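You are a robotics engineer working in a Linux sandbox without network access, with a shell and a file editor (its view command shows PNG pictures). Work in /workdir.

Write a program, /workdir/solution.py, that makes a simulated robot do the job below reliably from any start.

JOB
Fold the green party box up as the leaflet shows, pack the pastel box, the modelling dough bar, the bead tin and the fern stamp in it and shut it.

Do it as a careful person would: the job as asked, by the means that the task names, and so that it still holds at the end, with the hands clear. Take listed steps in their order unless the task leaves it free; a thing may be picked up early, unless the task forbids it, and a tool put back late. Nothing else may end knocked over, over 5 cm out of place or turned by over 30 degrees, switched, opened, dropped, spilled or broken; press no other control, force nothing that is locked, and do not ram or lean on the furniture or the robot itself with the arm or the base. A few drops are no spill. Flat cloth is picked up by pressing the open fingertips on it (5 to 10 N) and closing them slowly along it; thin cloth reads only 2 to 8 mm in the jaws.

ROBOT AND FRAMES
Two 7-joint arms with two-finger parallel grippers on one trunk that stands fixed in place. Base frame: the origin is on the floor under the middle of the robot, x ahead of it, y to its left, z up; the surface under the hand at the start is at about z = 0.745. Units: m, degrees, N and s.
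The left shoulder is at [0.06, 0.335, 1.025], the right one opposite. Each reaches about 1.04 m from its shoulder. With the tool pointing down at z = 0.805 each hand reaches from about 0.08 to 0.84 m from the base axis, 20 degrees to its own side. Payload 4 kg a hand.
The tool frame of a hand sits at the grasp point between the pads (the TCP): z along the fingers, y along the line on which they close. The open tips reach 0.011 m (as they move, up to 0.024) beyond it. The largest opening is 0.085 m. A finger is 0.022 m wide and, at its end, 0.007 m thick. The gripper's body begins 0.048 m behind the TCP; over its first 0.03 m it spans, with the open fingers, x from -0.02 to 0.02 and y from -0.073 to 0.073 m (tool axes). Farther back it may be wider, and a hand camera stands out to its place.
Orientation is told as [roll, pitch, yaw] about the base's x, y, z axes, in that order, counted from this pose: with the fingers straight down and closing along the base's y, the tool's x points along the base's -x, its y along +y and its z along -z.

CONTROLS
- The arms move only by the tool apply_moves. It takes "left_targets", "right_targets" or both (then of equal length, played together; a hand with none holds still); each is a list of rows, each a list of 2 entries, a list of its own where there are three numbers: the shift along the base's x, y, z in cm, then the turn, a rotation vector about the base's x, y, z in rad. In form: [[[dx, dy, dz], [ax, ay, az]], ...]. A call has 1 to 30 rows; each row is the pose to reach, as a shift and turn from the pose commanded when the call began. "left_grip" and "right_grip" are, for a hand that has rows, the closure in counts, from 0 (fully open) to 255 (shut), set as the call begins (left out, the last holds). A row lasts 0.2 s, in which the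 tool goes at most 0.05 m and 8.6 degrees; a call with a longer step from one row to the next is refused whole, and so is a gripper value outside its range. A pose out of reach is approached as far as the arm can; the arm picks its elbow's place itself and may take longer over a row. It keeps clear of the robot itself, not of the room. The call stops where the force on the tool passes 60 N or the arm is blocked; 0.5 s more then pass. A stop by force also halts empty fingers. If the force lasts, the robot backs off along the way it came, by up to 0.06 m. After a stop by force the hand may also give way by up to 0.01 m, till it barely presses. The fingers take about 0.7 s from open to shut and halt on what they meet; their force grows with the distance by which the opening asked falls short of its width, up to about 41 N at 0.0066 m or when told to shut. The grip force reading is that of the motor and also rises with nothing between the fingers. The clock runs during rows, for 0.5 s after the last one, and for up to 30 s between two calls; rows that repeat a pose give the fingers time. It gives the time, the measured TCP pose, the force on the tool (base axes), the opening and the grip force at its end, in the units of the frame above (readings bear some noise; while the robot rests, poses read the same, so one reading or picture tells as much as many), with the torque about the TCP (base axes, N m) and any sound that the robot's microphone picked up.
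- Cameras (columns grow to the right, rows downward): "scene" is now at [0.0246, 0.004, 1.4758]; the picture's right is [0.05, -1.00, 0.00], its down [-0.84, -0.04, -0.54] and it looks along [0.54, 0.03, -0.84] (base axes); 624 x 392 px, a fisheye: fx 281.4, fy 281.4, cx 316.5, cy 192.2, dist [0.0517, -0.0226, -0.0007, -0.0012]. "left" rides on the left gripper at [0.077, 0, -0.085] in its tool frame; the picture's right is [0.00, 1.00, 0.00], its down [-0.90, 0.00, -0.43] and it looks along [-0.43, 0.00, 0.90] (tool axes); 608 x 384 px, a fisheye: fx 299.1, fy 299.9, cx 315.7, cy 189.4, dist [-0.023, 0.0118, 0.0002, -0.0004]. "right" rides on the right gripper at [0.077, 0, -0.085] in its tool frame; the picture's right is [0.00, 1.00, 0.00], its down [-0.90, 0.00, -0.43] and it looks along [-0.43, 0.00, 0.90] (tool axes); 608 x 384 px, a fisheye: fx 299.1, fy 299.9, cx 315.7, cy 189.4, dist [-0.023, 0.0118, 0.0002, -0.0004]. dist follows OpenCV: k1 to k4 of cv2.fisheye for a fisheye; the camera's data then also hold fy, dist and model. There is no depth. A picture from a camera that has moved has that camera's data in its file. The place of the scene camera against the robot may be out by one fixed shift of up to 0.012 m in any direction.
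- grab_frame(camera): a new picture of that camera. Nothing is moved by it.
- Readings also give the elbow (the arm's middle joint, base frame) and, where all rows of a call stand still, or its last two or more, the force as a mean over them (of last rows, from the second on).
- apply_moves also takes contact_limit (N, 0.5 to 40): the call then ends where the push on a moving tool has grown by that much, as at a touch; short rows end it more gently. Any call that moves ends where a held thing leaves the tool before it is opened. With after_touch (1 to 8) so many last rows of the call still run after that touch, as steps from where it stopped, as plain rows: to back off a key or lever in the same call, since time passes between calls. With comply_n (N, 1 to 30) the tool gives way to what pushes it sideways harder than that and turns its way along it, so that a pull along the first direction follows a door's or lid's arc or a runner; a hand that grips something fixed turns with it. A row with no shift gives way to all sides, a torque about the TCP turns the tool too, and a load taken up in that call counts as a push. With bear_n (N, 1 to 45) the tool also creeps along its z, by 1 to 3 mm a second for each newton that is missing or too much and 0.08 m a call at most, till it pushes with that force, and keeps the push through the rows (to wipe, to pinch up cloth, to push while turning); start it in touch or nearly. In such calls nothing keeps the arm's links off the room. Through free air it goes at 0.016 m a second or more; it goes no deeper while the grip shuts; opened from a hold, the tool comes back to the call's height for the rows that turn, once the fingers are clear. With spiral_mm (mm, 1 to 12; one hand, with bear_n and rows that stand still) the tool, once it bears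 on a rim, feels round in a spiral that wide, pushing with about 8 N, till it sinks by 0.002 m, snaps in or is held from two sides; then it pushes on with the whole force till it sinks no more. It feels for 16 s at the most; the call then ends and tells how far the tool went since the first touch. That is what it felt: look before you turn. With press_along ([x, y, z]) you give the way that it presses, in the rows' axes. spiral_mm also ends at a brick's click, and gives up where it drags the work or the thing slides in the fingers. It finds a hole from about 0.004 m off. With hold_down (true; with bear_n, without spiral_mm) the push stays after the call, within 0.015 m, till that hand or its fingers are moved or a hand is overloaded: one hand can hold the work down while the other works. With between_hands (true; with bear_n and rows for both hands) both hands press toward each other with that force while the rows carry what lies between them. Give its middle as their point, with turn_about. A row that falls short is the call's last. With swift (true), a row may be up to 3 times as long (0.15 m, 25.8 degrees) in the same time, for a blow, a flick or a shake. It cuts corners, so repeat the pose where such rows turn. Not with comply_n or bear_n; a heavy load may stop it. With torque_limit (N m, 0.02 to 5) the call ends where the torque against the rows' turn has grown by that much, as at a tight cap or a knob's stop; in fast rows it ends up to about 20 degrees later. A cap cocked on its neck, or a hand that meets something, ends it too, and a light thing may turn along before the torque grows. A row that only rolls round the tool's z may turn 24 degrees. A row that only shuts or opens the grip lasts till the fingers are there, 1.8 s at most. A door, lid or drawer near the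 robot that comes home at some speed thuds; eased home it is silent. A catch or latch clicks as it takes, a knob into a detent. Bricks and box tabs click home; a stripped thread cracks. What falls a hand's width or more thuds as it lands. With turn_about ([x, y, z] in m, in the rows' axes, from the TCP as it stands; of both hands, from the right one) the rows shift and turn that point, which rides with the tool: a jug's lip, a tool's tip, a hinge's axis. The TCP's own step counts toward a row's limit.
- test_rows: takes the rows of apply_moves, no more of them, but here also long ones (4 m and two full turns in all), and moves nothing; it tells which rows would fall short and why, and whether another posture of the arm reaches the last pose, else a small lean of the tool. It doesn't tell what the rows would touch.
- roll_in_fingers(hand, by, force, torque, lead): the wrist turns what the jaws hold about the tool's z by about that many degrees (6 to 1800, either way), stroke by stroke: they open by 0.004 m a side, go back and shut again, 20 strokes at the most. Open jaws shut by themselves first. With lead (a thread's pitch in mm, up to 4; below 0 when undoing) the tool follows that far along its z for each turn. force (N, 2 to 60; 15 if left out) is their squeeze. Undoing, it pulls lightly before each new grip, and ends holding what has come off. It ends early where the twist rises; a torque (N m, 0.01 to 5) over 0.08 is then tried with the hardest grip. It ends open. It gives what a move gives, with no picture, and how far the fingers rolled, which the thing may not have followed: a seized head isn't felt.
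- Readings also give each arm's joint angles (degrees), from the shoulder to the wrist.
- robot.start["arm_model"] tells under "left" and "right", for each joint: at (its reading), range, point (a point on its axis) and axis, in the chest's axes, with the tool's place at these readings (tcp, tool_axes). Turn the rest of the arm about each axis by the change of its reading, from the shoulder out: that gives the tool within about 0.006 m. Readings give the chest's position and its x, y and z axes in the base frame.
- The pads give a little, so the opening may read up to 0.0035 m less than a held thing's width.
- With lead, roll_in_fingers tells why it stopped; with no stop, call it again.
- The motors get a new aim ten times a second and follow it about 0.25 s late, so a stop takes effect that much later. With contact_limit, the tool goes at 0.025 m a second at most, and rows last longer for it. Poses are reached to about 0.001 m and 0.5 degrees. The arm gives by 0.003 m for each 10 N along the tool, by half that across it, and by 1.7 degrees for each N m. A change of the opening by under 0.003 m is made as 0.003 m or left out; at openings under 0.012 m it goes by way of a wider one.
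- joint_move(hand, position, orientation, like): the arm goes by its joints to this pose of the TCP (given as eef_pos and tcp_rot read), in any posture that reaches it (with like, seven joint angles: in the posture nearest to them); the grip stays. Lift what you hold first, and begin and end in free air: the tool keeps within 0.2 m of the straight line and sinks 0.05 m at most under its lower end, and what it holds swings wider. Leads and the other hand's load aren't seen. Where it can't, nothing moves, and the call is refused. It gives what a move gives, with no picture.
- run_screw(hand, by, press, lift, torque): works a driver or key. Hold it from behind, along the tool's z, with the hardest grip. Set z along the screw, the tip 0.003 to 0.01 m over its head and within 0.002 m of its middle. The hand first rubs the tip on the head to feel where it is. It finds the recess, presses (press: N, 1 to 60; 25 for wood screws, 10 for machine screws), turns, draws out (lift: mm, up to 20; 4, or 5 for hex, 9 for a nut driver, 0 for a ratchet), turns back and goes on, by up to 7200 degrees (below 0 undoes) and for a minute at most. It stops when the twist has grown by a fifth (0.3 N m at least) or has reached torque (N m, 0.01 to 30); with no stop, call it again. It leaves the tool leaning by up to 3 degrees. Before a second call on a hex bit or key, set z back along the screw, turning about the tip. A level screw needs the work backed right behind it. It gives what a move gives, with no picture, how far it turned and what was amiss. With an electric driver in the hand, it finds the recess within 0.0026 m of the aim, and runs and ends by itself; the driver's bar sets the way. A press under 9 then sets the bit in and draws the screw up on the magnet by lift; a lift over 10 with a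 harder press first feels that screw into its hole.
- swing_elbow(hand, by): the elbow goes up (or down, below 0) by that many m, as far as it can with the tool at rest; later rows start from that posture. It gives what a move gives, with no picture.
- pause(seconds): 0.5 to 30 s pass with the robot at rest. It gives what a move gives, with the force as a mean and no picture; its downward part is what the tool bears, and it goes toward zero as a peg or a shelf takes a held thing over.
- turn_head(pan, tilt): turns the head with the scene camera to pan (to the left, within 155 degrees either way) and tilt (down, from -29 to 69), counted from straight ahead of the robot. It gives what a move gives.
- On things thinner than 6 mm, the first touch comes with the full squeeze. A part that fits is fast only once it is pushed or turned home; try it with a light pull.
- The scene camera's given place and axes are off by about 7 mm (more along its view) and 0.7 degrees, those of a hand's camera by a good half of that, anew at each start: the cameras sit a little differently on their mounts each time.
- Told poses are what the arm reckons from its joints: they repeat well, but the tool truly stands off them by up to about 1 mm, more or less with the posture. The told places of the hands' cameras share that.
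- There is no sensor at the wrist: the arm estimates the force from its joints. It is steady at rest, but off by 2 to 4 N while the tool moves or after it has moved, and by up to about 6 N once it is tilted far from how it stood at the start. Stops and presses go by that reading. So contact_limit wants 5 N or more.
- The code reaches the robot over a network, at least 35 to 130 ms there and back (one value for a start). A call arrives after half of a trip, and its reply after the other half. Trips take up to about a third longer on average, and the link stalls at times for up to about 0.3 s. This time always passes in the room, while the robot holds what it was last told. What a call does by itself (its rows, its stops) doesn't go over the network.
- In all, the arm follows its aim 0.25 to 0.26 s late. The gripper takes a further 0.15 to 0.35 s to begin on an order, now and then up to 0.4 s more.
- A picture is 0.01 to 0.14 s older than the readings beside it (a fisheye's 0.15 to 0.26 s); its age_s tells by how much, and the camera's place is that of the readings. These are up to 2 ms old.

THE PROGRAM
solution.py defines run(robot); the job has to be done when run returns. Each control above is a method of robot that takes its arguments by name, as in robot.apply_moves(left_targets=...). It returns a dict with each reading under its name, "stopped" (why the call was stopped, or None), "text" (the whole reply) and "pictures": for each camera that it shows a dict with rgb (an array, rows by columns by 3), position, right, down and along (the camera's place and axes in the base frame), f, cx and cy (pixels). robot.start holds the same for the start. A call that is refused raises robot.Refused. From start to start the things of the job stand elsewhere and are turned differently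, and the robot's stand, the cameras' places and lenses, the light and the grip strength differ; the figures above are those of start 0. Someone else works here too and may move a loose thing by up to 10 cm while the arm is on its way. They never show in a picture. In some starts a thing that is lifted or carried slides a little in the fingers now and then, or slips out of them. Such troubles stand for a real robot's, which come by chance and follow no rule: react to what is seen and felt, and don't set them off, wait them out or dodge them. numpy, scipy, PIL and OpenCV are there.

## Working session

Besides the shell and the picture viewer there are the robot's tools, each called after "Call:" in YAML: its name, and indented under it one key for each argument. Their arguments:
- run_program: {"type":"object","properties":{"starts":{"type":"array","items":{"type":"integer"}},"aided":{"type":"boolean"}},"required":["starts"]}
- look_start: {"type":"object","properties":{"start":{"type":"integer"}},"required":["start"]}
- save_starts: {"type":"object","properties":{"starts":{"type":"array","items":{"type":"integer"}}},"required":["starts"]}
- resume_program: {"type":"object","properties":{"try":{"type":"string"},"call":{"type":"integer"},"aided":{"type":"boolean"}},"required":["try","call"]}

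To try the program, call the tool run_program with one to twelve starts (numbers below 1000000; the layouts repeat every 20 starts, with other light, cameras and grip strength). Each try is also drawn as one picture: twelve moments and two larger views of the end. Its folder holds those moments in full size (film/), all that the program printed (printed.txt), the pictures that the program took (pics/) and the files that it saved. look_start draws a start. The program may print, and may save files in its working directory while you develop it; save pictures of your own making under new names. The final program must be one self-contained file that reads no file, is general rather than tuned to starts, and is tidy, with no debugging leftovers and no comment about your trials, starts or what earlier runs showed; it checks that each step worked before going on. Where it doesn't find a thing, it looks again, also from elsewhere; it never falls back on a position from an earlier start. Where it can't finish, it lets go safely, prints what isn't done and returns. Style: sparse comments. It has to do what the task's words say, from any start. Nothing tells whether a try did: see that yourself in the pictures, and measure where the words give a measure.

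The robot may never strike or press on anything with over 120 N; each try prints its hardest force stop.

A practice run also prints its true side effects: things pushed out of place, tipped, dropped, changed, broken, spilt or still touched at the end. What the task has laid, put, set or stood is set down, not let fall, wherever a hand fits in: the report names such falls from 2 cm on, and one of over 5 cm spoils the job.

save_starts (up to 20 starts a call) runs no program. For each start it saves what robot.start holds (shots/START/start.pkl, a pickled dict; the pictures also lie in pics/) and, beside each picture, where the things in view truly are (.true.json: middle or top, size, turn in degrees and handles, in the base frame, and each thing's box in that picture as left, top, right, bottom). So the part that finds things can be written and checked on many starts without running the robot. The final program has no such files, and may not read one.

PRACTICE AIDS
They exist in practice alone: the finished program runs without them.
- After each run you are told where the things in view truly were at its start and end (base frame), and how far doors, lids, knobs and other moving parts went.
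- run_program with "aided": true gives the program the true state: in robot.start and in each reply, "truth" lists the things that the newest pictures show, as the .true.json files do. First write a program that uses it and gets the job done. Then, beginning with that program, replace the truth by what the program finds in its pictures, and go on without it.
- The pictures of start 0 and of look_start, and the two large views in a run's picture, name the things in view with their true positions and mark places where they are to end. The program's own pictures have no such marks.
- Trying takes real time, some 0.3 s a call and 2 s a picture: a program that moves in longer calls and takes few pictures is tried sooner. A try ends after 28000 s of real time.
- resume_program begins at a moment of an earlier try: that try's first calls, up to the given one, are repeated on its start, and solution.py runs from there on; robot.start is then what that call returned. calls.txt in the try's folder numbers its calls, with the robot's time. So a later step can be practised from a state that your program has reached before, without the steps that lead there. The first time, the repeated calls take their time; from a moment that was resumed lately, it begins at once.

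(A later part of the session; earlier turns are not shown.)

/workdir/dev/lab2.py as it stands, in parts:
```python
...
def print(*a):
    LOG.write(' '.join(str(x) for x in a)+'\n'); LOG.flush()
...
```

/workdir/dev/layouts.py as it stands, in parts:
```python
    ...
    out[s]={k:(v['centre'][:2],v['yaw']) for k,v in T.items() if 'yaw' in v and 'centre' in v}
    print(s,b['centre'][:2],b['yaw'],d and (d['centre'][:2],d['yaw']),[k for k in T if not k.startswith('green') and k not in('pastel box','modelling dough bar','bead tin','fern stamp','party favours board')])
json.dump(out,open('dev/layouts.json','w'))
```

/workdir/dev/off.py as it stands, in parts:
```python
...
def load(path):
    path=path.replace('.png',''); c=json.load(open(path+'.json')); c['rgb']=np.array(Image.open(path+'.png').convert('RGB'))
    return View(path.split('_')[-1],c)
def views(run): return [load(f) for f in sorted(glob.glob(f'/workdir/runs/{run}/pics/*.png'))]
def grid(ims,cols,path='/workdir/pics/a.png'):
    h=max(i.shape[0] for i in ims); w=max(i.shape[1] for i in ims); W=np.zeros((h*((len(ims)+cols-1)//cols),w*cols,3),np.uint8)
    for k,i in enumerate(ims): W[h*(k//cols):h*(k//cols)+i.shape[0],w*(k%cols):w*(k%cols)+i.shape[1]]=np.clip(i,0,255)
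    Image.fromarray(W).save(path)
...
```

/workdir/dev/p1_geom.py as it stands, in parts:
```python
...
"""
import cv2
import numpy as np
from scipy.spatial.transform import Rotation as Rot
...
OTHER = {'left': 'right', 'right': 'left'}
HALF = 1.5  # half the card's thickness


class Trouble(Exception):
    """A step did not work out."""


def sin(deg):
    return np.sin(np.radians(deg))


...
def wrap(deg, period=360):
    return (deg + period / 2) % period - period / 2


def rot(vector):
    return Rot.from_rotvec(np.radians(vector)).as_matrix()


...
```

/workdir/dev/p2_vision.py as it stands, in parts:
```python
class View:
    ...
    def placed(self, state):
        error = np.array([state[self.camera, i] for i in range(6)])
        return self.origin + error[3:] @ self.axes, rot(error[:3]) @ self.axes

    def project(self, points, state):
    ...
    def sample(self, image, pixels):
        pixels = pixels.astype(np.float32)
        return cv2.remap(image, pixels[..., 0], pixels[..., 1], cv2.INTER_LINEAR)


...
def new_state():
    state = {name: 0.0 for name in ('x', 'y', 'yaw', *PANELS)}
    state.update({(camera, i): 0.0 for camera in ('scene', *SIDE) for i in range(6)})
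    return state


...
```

```bash
cd /workdir; cat > dev/t_items.py <<'E'
exec(open('/workdir/dev/off.py').read())
def truth(path):
    T=json.load(open(path)); T=T if isinstance(T,list) else T.get('things',T); return {t['name']:t for t in T}
def patch(v,st,c,z,half=50,cell=0.5):
    g=np.arange(-half,half,cell); X,Y=np.meshgrid(g,g,indexing='ij')
    return v.sample(v.rgb,v.project(np.stack([X+c[0],Y+c[1],0*X+z],-1),st))
E
python3 - <<'E'
exec(open('/workdir/dev/t_items.py').read())
st=new_state(); ims=[]
for s in (1,4,5,6,12,15):
    c=np.array(truth(f'/workdir/shots/{s}/pics/000_scene.true.json')['fern stamp']['centre'])*1000
    ims.append(patch(views(f'048_start{s}')[-1],st,c,27,45))
for s in range(0,18):
    c=np.array(truth(f'/workdir/shots/{s}/pics/000_scene.true.json')['fern stamp']['centre'])*1000
    ims.append(patch(load(f'/workdir/shots/{s}/pics/000_scene.png'),st,c,27,45))
grid(ims,6)
E
```

```text
(no output)
```

View /workdir/pics/a.png

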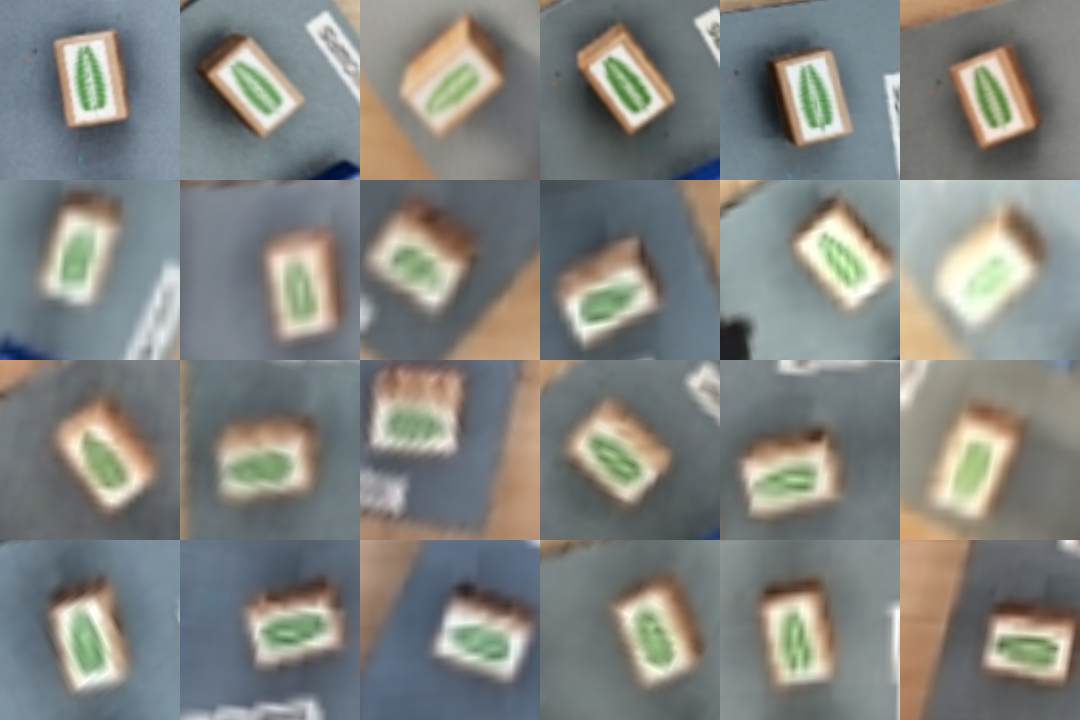

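```bash
cd /workdir; ls runs/047_start19 runs/044_start19 dev; cat >> dev/p2_vision.py <<'E'


def find_item(view, state, item, near, span, top):
    """The score and (x, y, yaw) of the best match for an item's colour within `span` of `near`, at height `top`."""
    hue, saturation, value = np.moveaxis(cv2.cvtColor(view.rgb, cv2.COLOR_RGB2HSV), -1, 0)
    low, high, least = item.colour
    evidence = np.float32(((hue - low) % 360 < high - low) & (saturation > least) & (value > 20))
    if item.label:
        evidence -= (evidence == 0) & (saturation < 0.3) & (value > 1.05 * cv2.blur(value, (41, 41)))
    length, width, depth = (*item.label, 0) if item.label else item.size
    face = np.array([(i * length / 2, j * width / 2, 0) for i in (-1, 1) for j in (-1, 1)])
    eye, best = view.placed(state)[0], (0, np.array([*near, 0.0]))
    for cell, span, yaws in ((2.5, span, range(0, 180, 10)), (1, 18, range(-14, 15, 2))):
        centre, reach = best[1], int(60 / cell)
        steps = np.arange(-reach - span // cell, reach + span // cell + 1) * cell
        x, y = np.meshgrid(centre[0] + steps, centre[1] + steps, indexing='ij')
        seen = view.sample(evidence, view.project(np.stack([x, y, 0 * x + top], -1), state))
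        foot = (eye - [*centre[:2], 0]) * depth / (eye[2] - top + depth)
        best = (-np.inf, None)
        for yaw in centre[2] + np.array(yaws):
            corners = np.vstack([face @ rot([0, 0, yaw]).T + shift for shift in (0, foot)])[:, 1::-1]
            shape = np.zeros((2 * reach + 1,) * 2, np.uint8)
            cv2.fillPoly(shape, [cv2.convexHull(np.int32((corners / cell + reach) * 8))], 1, shift=3)
            rim = cv2.dilate(shape, np.ones((int(5 / cell) * 2 + 1,) * 2, np.uint8)) - shape
            score = cv2.filter2D(seen, -1, np.float32(shape / shape.sum() - rim / rim.sum()))
            score = score[reach:-reach, reach:-reach] / (1.6 if item.label else 1)
            i, j = np.unravel_index(score.argmax(), score.shape)
            if score[i, j] > best[0]:
                best = float(score[i, j]), np.array([x[i + reach, 0], y[0, j + reach], yaw])
    return best
E
python3 - <<'E'
p='/workdir/dev/p1_geom.py'; s=open(p).read()
s=s.replace("import cv2\n","from collections import namedtuple\n\nimport cv2\n")
s=s.replace("""HALF = 1.5  # half the card's thickness
""","""HALF = 1.5  # half the card's thickness

# colour: least and greatest hue and least saturation; label: the size of the coloured part if it is only a print;
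# grip: which side of the size the jaws span; spot: its place in the box; lean: the hand's lean away from the lid.
Item = namedtuple('Item', 'name size colour label grip spot lean')
ITEMS = (Item('pastel box', (72, 48, 17), (42, 72, 0.28), None, 1, (-42, 22), 15),
         Item('modelling dough bar', (66, 32, 18), (-25, 13, 0.3), None, 0, (35, -30), 0),
         Item('bead tin', (56, 40, 17), (198, 245, 0.38), None, 0, (35, 22), 15),
         Item('fern stamp', (44, 30, 18), (70, 150, 0.12), (31, 12), 0, (-44, -36), 0))
""")
open(p,'w').write(s)
E
python3 - <<'E'
exec(open('/workdir/dev/t_items.py').read())
st=new_state(); t0=time.time()
for s in range(20):
    T=truth(f'/workdir/shots/{s}/pics/000_scene.true.json'); out=[]
    vs=[load(f'/workdir/shots/{s}/pics/000_scene.png')]+([views(f'048_start{s}')[-1]] if s in (1,4,5,6,12,15) else [])
    for v in vs:
      for it in ITEMS:
        t=T[it.name]; sc,p=find_item(v,st,it,(520,-130),320,9+it.size[2])
        d=p[:2]-np.array(t['centre'][:2])*1000; out.append('%.2f(%.0f %.0f %.0f)'%(sc,*d,wrap(p[2]-t['yaw'],180)))
      out.append('|')
    print(s,*out)
print(time.time()-t0)
E
```

```text
dev:
_resume.py
base0.py
cal048.pkl
cam.py
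geo.py
grip.py
iksim.py
kin.py
lab.py
lab2.py
layouts.json
layouts.py
off.py
ortho.npy
ortho.py
p1_geom.py
p2_vision.py
p3_arms.py
p4_plan.py
p5_base.py
p6_fold.py
p9_run.py
shim.py
steps.py
steps_prefold.py
steps_v1.py
t_cal.py
t_items.py
t_outline.py
t_plan.py
t_search.py
tops.py
x.py
x_survey.py

runs/044_start19:
calls.txt
film
film.png
log.txt
pics
printed.txt
solution.py

runs/047_start19:
calls.txt
film
film.png
log.txt
pics
printed.txt
solution.py
0 0.86(-6 -8 0) 0.79(-6 -8 -1) 0.79(-8 -8 -2) 0.81(-6 -6 -5) |
1 0.87(12 14 2) 0.86(13 14 3) 0.72(12 14 0) 0.91(11 14 1) | 0.94(-2 -1 0) 0.87(-4 -2 1) 0.68(-4 -0 2) 0.93(-6 0 1) |
2 0.73(-0 -16 -2) 0.86(0 -16 -1) 0.86(-1 -16 -2) 0.71(-2 -17 3) |
3 0.69(16 -14 -1) 0.85(16 -13 0) 0.75(16 -14 1) 0.83(16 -10 -6) |
4 0.52(-22 6 41) 0.30(-26 4 -54) 0.76(-2 16 -3) 0.92(-4 16 4) | 0.64(-1 -6 1) 0.72(-0 -6 0) 0.59(-1 -8 5) 0.94(-2 -8 2) |
5 0.79(8 1 11) 0.81(6 -2 2) 0.74(2 -1 -3) 0.69(4 -1 4) | 0.86(2 0 1) 0.90(0 1 -4) 0.67(-1 1 -9) 0.98(-1 0 2) |
6 0.70(10 6 2) 0.78(10 6 -1) 0.84(8 8 -2) 0.84(8 7 -7) | 0.93(-2 -2 0) 0.91(-2 -2 -1) 0.79(-2 -2 0) 0.84(-3 -2 -7) |
7 0.64(11 -4 6) 0.79(10 -6 -1) 0.80(9 -3 0) 0.89(9 -4 3) |
8 0.80(-12 -19 1) 0.82(-12 -18 2) 0.75(-12 -20 1) 0.70(-13 -18 -6) |
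9 0.67(7 -10 -3) 0.84(6 -8 0) 0.85(6 -9 -1) 0.93(5 -7 -2) |
10 0.72(15 -13 4) 0.83(16 -13 -1) 0.75(16 -10 -2) 0.89(16 -12 -3) |
11 0.63(16 -6 -2) 0.68(11 -7 -3) 0.20(-2 0 10) 0.88(10 -9 1) |
12 0.84(9 -4 3) 0.60(8 -3 0) 0.79(9 -3 3) 0.90(6 -2 -4) | 0.94(5 1 1) 0.83(4 2 0) 0.61(4 2 3) 0.98(4 2 -4) |
13 0.88(2 10 0) 0.83(0 10 1) 0.71(1 12 4) 0.90(-0 12 -3) |
14 0.85(8 16 0) 0.87(10 16 1) 0.73(8 16 0) 0.83(5 16 -1) |
15 0.81(4 10 -1) 0.87(5 12 2) 0.78(2 11 3) 0.91(4 11 4) | 0.81(10 -5 -7) 0.93(4 0 0) 0.35(2 0 1) 0.81(4 0 0) |
16 0.81(6 -9 2) 0.85(10 -8 -1) 0.69(6 -6 -2) 0.94(5 -8 -1) |
17 0.70(10 18 1) 0.83(9 20 0) 0.80(10 18 1) 0.93(10 18 -2) |
18 0.86(-2 -12 0) 0.86(-2 -12 -1) 0.76(-0 -12 -6) 0.90(-0 -12 1) |
19 0.61(15 -0 -1) 0.73(14 -1 -6) 0.62(14 0 -5) 0.81(14 -2 -2) |
15.538077592849731
```

```bash
cd /workdir; python3 - <<'E'
exec(open('/workdir/dev/t_items.py').read())
st=new_state(); ims=[]; rows=[]
for s in (1,4,5,6,12,15):
    T=truth(f'/workdir/shots/{s}/pics/000_scene.true.json'); v=views(f'048_start{s}')[-1]; out=[]
    for it in ITEMS[:3]:
        c=np.array(T[it.name]['centre'])*1000; p=patch(v,st,c,26,60,1); h=cv2.cvtColor(p[48:72,48:72].copy(),cv2.COLOR_RGB2HSV).reshape(-1,3)
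        h[:,0]=wrap(h[:,0]-100)+100; out.append('%s h%.0f s%.2f'%(it.name[:2],*np.median(h,0)[:2]))
        if s in(15,5): ims.append(cv2.resize(p,None,fx=2,fy=2))
    c=np.mean([T[it.name]['centre'] for it in ITEMS],0)*1000; h=np.median(cv2.cvtColor(patch(v,st,c,9,10,1),cv2.COLOR_RGB2HSV).reshape(-1,3),0)
    w=cv2.cvtColor(v.rgb,cv2.COLOR_RGB2HSV)[60:200,100:500].reshape(-1,3); w=w[(w[:,0]>10)&(w[:,0]<45)]
    print(s,*out,'board h%.0f s%.2f'%(h[0],h[1]),'wood',np.percentile(w[:,0],[5,50,95]))
grid(ims,6)
for s in range(20):
    T=truth(f'/workdir/shots/{s}/pics/000_scene.true.json'); v=load(f'/workdir/shots/{s}/pics/000_scene.png'); out=[]
    for it in ITEMS[:3]:
        c=find_item(v,st,it,(520,-130),320,26)[1]; p=patch(v,st,c,26,12,1); h=cv2.cvtColor(p,cv2.COLOR_RGB2HSV).reshape(-1,3)
        h[:,0]=wrap(h[:,0]-100)+100; out.append('%s h%.0f s%.2f'%(it.name[:2],*np.median(h,0)[:2]))
    c=np.mean([T[it.name]['centre'] for it in ITEMS],0)*1000; h=np.median(cv2.cvtColor(patch(v,st,c,9,10,1),cv2.COLOR_RGB2HSV).reshape(-1,3),0)
    w=cv2.cvtColor(v.rgb,cv2.COLOR_RGB2HSV)[130:230,200:450].reshape(-1,3); w=w[(w[:,0]>10)&(w[:,0]<45)]
    print(s,*out,'board h%.0f s%.2f'%(h[0],h[1]),'wood',np.percentile(w[:,0],[5,50,95]))
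E
for r in 044 047; do sed -n '/^def run/,$p' runs/${r}_start19/solution.py; done
```

```text
1 pa h50 s0.59 mo h-0 s0.51 be h217 s0.39 board h209 s0.18 wood [25.7 29.5 32.2]
4 pa h52 s0.37 mo h-1 s0.31 be h216 s0.43 board h195 s0.13 wood [24.4 33.8 36.7]
5 pa h49 s0.55 mo h5 s0.59 be h215 s0.44 board h39 s0.05 wood [20.6 30.  31.5]
6 pa h49 s0.70 mo h2 s0.60 be h219 s0.54 board h181 s0.08 wood [28.6 31.2 34.3]
12 pa h52 s0.57 mo h1 s0.53 be h215 s0.35 board h201 s0.18 wood [26.2 33.6 36. ]
15 pa h46 s0.70 mo h4 s0.61 be h222 s0.23 board h65 s0.03 wood [22.9 28.9 40. ]
0 pa h51 s0.59 mo h1 s0.40 be h215 s0.49 board h200 s0.17 wood [32.4 34.6 36.7]
1 pa h45 s0.67 mo h1 s0.49 be h217 s0.42 board h213 s0.12 wood [18.9 27.5 28.8]
2 pa h48 s0.69 mo h2 s0.56 be h219 s0.57 board h207 s0.13 wood [24.  29.  31.7]
3 pa h48 s0.71 mo h1 s0.51 be h218 s0.58 board h201 s0.18 wood [22.5 30.6 32.6]
4 pa h56 s0.59 mo h2 s0.48 be h213 s0.50 board h184 s0.10 wood [27.6 36.7 42.9]
5 pa h55 s0.53 mo h5 s0.49 be h209 s0.45 board h177 s0.07 wood [19.6 28.  38.6]
6 pa h45 s0.73 mo h4 s0.58 be h219 s0.54 board h206 s0.06 wood [11.2 18.4 40. ]
7 pa h50 s0.68 mo h4 s0.51 be h215 s0.43 board h196 s0.13 wood [16.4 30.9 35.8]
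8 pa h48 s0.72 mo h0 s0.56 be h218 s0.57 board h213 s0.20 wood [16.7 26.3 28.5]
9 pa h48 s0.73 mo h4 s0.59 be h218 s0.52 board h192 s0.08 wood [18.1 28.8 32.3]
10 pa h48 s0.71 mo h4 s0.55 be h217 s0.44 board h197 s0.10 wood [19.  31.4 35.1]
11 pa h46 s0.69 mo h7 s0.61 be h214 s0.31 board h49 s0.10 wood [26.8 31.5 37.5]
12 pa h51 s0.61 mo h-5 s0.28 be h216 s0.55 board h204 s0.20 wood [18.2 31.9 35.5]
13 pa h50 s0.61 mo h-1 s0.58 be h218 s0.52 board h212 s0.23 wood [25.3 27.9 30. ]
14 pa h50 s0.70 mo h-3 s0.49 be h219 s0.62 board h214 s0.28 wood [24.  26.2 28.8]
15 pa h48 s0.68 mo h5 s0.57 be h216 s0.45 board h176 s0.07 wood [18.  32.4 35.7]
16 pa h49 s0.61 mo h5 s0.47 be h214 s0.38 board h179 s0.06 wood [28.9 33.5 36. ]
17 pa h46 s0.64 mo h3 s0.57 be h220 s0.48 board h208 s0.07 wood [17.5 28.5 31.2]
18 pa h48 s0.75 mo h0 s0.60 be h217 s0.60 board h209 s0.23 wood [17.5 30.5 33.6]
19 pa h49 s0.64 mo h7 s0.58 be h213 s0.39 board h126 s0.04 wood [31.3 33.4 36.7]
def run(robot):
    b=Bot(robot); b.look('right'); F=b.locate(); b.show('start')
    b.go('right',[F.pose((170,-20,150),tool(FRONT,10))]); b.place('right',F.pose((190,-20,170),facing('right',50)),swivel=10)
    release(b,'left',110); b.go('left',[F.pose((-80,-62,150),tool(FRONT,-10)),F.pose((-80,-62,150),facing('left',22))])
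    pinch_front(b,'left'); wing(b,'right'); unpinch_front(b,'left')
    b.go('left',F.pose((-190,-20,170),facing('left',50))); b.go('right',F.pose((120,-62,150),facing('right',22))); b.look(); F=b.locate()
    pinch_front(b,'right'); wing(b,'left',0); unpinch_front(b,'right'); flap(b); unwing(b,'left')
    b.go('left',F.pose((-150,-10,150),tool(0,-15))); b.look(); F=b.locate(); b.show()
    holdwall(b,'left'); b.look(); F=b.locate(); shut(b)
def run(robot):
    b=Bot(robot); b.look(); F=b.locate(); b.show()
    b.go('left',[F.pose((-190,-10,150),tool(c,-20)) for c in (0,90,180)]); b.go('left',F.pose((-150,-10,130),tool(180,-28)))
    holdwall(b,'left'); b.look(); F=b.locate(); shut(b)
```

View /workdir/pics/a.png

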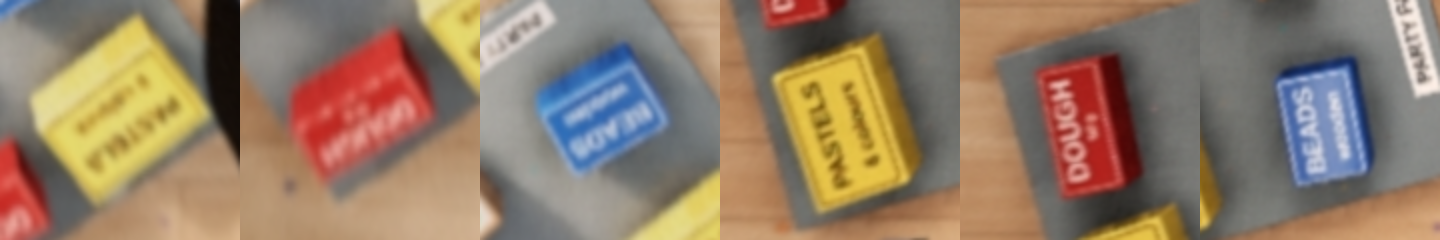

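```bash
cd /workdir; python3 - <<'E'
p='/workdir/dev/p2_vision.py'; s=open(p).read()
s=s[:s.index("def find_item")]+'''def colour_evidence(view, item, low, high, least):
    hue, saturation, value = np.moveaxis(cv2.cvtColor(view.rgb, cv2.COLOR_RGB2HSV), -1, 0)
    evidence = np.float32(((hue - low) % 360 < high - low) & (saturation > least) & (value > 15))
    if item.label:
        paper = (evidence == 0) & (saturation < 0.3) & (value > 1.05 * cv2.blur(value, (41, 41)))
        return (evidence - paper) / 1.6
    return evidence


def match_item(view, state, item, evidence, near, span, top):
    length, width, depth = (*item.label, 0) if item.label else item.size
    face = np.array([(i * length / 2, j * width / 2, 0) for i in (-1, 1) for j in (-1, 1)])
    eye, best = view.placed(state)[0], (0, np.array([*near, 0.0]))
    for cell, span, yaws in ((2.5, span, range(0, 180, 10)), (1, 18, range(-14, 15, 2))):
        centre, reach = best[1], int(60 / cell)
        steps = np.arange(-reach - span // cell, reach + span // cell + 1) * cell
        x, y = np.meshgrid(centre[0] + steps, centre[1] + steps, indexing='ij')
        seen = view.sample(evidence, view.project(np.stack([x, y, 0 * x + top], -1), state))
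        gap = int((1 if item.label else 4) / cell) * 2 + 1
        seen = cv2.morphologyEx(seen, cv2.MORPH_CLOSE, np.ones((gap, gap), np.uint8))
        foot = (eye - [*centre[:2], 0]) * depth / (eye[2] - top + depth)
        best = (-np.inf, None)
        for yaw in centre[2] + np.array(yaws):
            corners = np.vstack([face @ rot([0, 0, yaw]).T + shift for shift in (0, foot)])[:, 1::-1]
            shape = np.zeros((2 * reach + 1,) * 2, np.uint8)
            cv2.fillPoly(shape, [cv2.convexHull(np.int32((corners / cell + reach) * 8))], 1, shift=3)
            rim = cv2.dilate(shape, np.ones((int(5 / cell) * 2 + 1,) * 2, np.uint8)) - shape
            score = cv2.filter2D(seen, -1, np.float32(shape / shape.sum() - rim / rim.sum()))
            score = score[reach:-reach, reach:-reach]
            i, j = np.unravel_index(score.argmax(), score.shape)
            if score[i, j] > best[0]:
                best = float(score[i, j]), np.array([x[i + reach, 0], y[0, j + reach], yaw])
    return best


def find_item(view, state, item, near, span, foot):
    """The score (1 at best) and (x, y, yaw) of an item that lies at height `foot` within `span` of `near`."""
    return max((match_item(view, state, item, colour_evidence(view, item, *colour), near, span, foot + item.size[2])
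                for colour in item.colours), key=lambda match: match[0])
'''
open(p,'w').write(s)
p='/workdir/dev/p1_geom.py'; s=open(p).read()
a=s.index("# colour: least"); b=s.index("\n\nclass Trouble")
s=s[:a]+'''# colours: ranges of hue, each with its least saturation; label: the size of the coloured part if it is only a print;
# grip: which side of the size the jaws span; spot: its place in the box; lean: the hand's lean away from the lid.
Item = namedtuple('Item', 'name size colours label grip spot lean')
ITEMS = (Item('pastel box', (72, 48, 17), ((38, 72, 0.25), (44, 72, 0.25)), None, 1, (-42, 22), 15),
         Item('modelling dough bar', (66, 32, 18), ((-30, 9, 0.18), (-25, 15, 0.3)), None, 0, (35, -30), 0),
         Item('bead tin', (56, 40, 17), ((198, 245, 0.24), (198, 245, 0.38)), None, 0, (35, 22), 15),
         Item('fern stamp', (44, 30, 18), ((70, 150, 0.12), (70, 150, 0.22)), (31, 12), 0, (-44, -36), 0))
'''+s[b:]
open(p,'w').write(s)
E
python3 - <<'E'
exec(open('/workdir/dev/t_items.py').read())
st=new_state(); t0=time.time()
for s in range(20):
    T=truth(f'/workdir/shots/{s}/pics/000_scene.true.json'); out=[]
    vs=[load(f'/workdir/shots/{s}/pics/000_scene.png')]+([views(f'048_start{s}')[-1]] if s in (1,4,5,6,12,15) else [])
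    for v in vs:
      for it in ITEMS:
        t=T[it.name]; sc,p=find_item(v,st,it,(520,-130),320,9)
        d=p[:2]-np.array(t['centre'][:2])*1000; out.append('%.2f(%.0f %.0f %.0f)'%(sc,*d,wrap(p[2]-t['yaw'],180)))
      out.append('|')
    if len(vs)>1 or s in (11,19): print(s,*out)
print(time.time()-t0)
E
cat runs/044_start19/log.txt | grep -E "pinch|shut|free|!!" | cut -c1-170; cat runs/047_start19/log.txt | cut -c1-150
```

```text
1 0.83(14 12 0) 0.85(13 14 3) 0.82(12 14 0) 0.91(11 14 1) | 0.95(-2 -1 0) 0.94(-4 -2 1) 0.89(-4 -0 2) 0.98(-6 0 1) |
4 0.55(-22 6 41) 0.36(-33 8 -64) 0.81(-1 16 -3) 0.92(-4 16 4) | 0.66(0 -6 -1) 0.92(-0 -6 0) 0.91(-1 -6 -1) 0.94(-2 -8 2) |
5 0.75(7 0 5) 0.82(6 -2 2) 0.83(2 -1 -3) 0.65(-323 232 4) | 0.86(2 2 -1) 0.89(1 0 -4) 0.91(0 2 -1) 0.97(-1 0 2) |
6 0.67(9 5 2) 0.76(10 6 -1) 0.87(8 8 -2) 0.83(8 7 -7) | 0.93(-2 -2 0) 0.94(-2 -1 1) 0.93(-3 -2 0) 0.80(-3 -2 -7) |
11 0.63(16 -9 -8) 0.69(11 -6 -7) 0.80(10 -7 -4) 0.88(10 -9 1) |
12 0.82(9 -6 3) 0.77(8 -3 0) 0.79(9 -4 3) 0.89(6 -2 -4) | 0.94(5 1 1) 0.93(4 2 0) 0.86(4 2 3) 0.98(4 2 -4) |
15 0.77(4 10 -1) 0.86(5 12 2) 0.85(2 11 3) 0.89(4 11 4) | 0.91(6 -1 -1) 0.93(4 -1 0) 0.88(4 0 3) 0.78(4 0 0) |
19 0.58(15 -0 5) 0.74(13 -1 -6) 0.85(14 -1 -1) 0.80(14 -2 -2) |
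30.589451789855957
  !!15.7mm 1.3deg l [-38.9   1.5  14.6] F [-1.1 -0.5 -0.5] w 0.0 q -35 58 -69 128 86 46 83 sw 54
pinch l [-34.9 -62.1  35.7] F [-4.1 -4.7 27.7] w 2.8 q -38 42 -52 132 38 18 44 sw 33
shut [ 53.   61.4 120.1] F[0.9 0.8 0.8] | d(-4,-0,2,-0) tilt0 F=90 lbe=90 lfe=90 li=85 lo=90 lt=95 rt=91 rw=172
free [159.8  49.6 149.6] F[-0.9  1.9 -0.1] | d(-4,-0,2,-0) tilt0 B=89 F=90 lbe=90 lfe=90 li=85 lo=90 lt=95 rfe=90 rt=91 rw=98
pinch r [ 33.7 -61.7  36.2] F [ 2.8 -1.6 13.8] w 2.8 q 47 44 1 96 -36 31 81 sw 0
shut [-53.5  61.3 120.5] F[-4.2 -3.   1.2] | d(0,1,2,-0) tilt0 F=90 lbe=90 lt=94 lw=172 rfe=90 ri=88 ro=90 rt=91
free [-10.3  41.6 247.9] F[-1.4  1.  -0.1] | d(2,4,2,2) tilt0 B=90 T=50 lbe=90 lfe=90 li=85 lo=90 lt=94 lw=172 rw=98
free [-160.1   49.9  150.6] F[ 1.9 -0.1  2.6] | d(12,13,1,-2) tilt0 T=50 lbe=90 lfe=90 li=85 lo=90 lt=94 lw=103 rt=91 rw=98
free  | d(-1,18,2,-3) tilt0 B=91 F=90 L=54 T=-13 lbe=90 lfe=90 li=86 lo=90 lt=93 lw=103
  | d(0,0,1,-0) tilt0 B=90 F=90 T=50 li=85 lo=90 lt=94 lw=103 rt=91 rw=98 taken
hold [-99.  -8.  59.] l [-99.   -7.6  60.7] F [-2.5 -1.3  7.9] w 70.4 q -37 39 -29 117 -19 33 -66 sw 19
hold [-98.1  -8.   55. ] l [-98.5  -7.6  60.4] F [-4.  -2.8 15.7] w 71.5 q -37 39 -29 117 -19 33 -66 sw 19
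hold [-97.9  -9.1  50.8] l [-98.1  -7.7  60.1] F [-3.2 -3.5 24.6] w 72.8 q -37 39 -29 118 -20 33 -65 sw 19
hold [-97.4 -10.6  49.4] l [-98.   -8.4  60. ] F [-4.3 -2.9 28.9] w 73.2 q -37 39 -30 118 -20 32 -65 sw 19
(70, 66.2) [ -0.9   9.5 181.1] F[-0.1  2.9  2.2] | d(0,0,1,-0) tilt0 B=91 F=90 L=19 T=63 li=85 lo=90 lt=94 lw=103 rt=91 rw=98
(50, 65) [ -1.2 -26.8 147.1] F[-0.1  1.3  2.8] | d(0,0,1,-0) tilt0 B=91 F=90 L=37 T=68 li=85 lo=90 lt=94 lw=103 rt=91 rw=98
(36, 90) [ -1.2 -36.  113.3] F[-0.5 -1.3  2.5] | d(0,0,1,-0) tilt0 B=91 F=90 L=51 T=88 li=85 lo=90 lt=94 lw=103 rt=91 rw=98
(29, 112) [ -1.3 -29.2  95.4] F[-0.5 -4.1  3.7] | d(0,0,1,-0) tilt0 F=90 L=59 T=106 li=85 lo=90 lt=94 lw=103 rfe=90 rt=91 rw=98
(24, 113) [ -1.1 -30.1  86.5] F[-0.7 -1.5  1.9] | d(0,0,1,-0) tilt0 F=90 L=64 T=108 li=85 lo=90 lt=94 lw=103 rfe=90 rt=91 rw=98
(20, 112) [ -1.  -31.8  79.5] F[ 0.4 -1.   1.9] | d(0,1,1,-0) tilt0 F=90 L=68 T=108 li=85 lo=90 lt=94 lw=103 rfe=90 rt=91 rw=98
 r [ -1.  -31.8  79.5] F [ 0.4 -1.   1.9] w 45.2 q 86 45 34 97 -9 18 40 sw -23
r 79.90442758092662 lean 30.226666074569458
open [ -1.6 -36.9  71.2] F[-0.6  3.6  1.9] | d(0,1,1,-0) tilt0 F=89 L=68 T=102 li=85 lo=90 lt=94 lw=103 rfe=90 rt=91 rw=98
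14 [ -1.9 -48.   72.1] F[-0.6  1.   2.7] | d(0,1,1,-0) tilt0 F=89 L=73 T=101 li=85 lo=90 lt=94 lw=103 rfe=90 rt=91 rw=98
8 [ -2.  -49.6  64. ] F[-0.9  0.6  2.5] | d(0,1,1,-0) tilt0 F=89 L=78 T=98 li=85 lo=90 lt=94 lw=103 rfe=90 rt=91 rw=98
3 [ -2.2 -50.9  56.4] F[-1.8  0.3  2.8] | d(0,1,1,-0) tilt0 F=89 L=84 T=95 li=85 lo=90 lt=94 lw=103 rfe=90 rt=91 rw=98
0 [ -2.  -51.   52.3] F[-1.2  0.1  2.8] | d(0,1,1,-0) tilt0 F=89 L=87 T=93 li=85 lo=90 lt=94 lw=103 rfe=90 rt=91 rw=98
-2 [ -1.8 -50.5  48.5] F[-0.3 -0.8  2.1] | d(0,1,1,-0) tilt0 F=89 L=90 T=90 li=85 lo=90 lt=94 lw=103 rfe=90 rt=91 rw=98
-4 [ -1.9 -50.5  46.5] F[-1.2 -0.4  2.2] | d(0,1,1,-0) tilt0 F=89 L=91 T=88 li=85 lo=90 lt=94 lw=103 rfe=90 rt=91 rw=98
up [ -2.3 -47.4  73. ] F[-0.7 -0.  -1.6] | d(0,1,1,-0) tilt0 F=89 L=91 T=88 li=85 lo=90 lt=94 lw=103 rfe=90 rt=91 rw=98
free  | d(0,1,1,-0) tilt0 B=91 F=89 L=91 T=88 li=85 lo=90 lt=94 lw=103 rfe=90 ri=89 rt=91 rw=98
```

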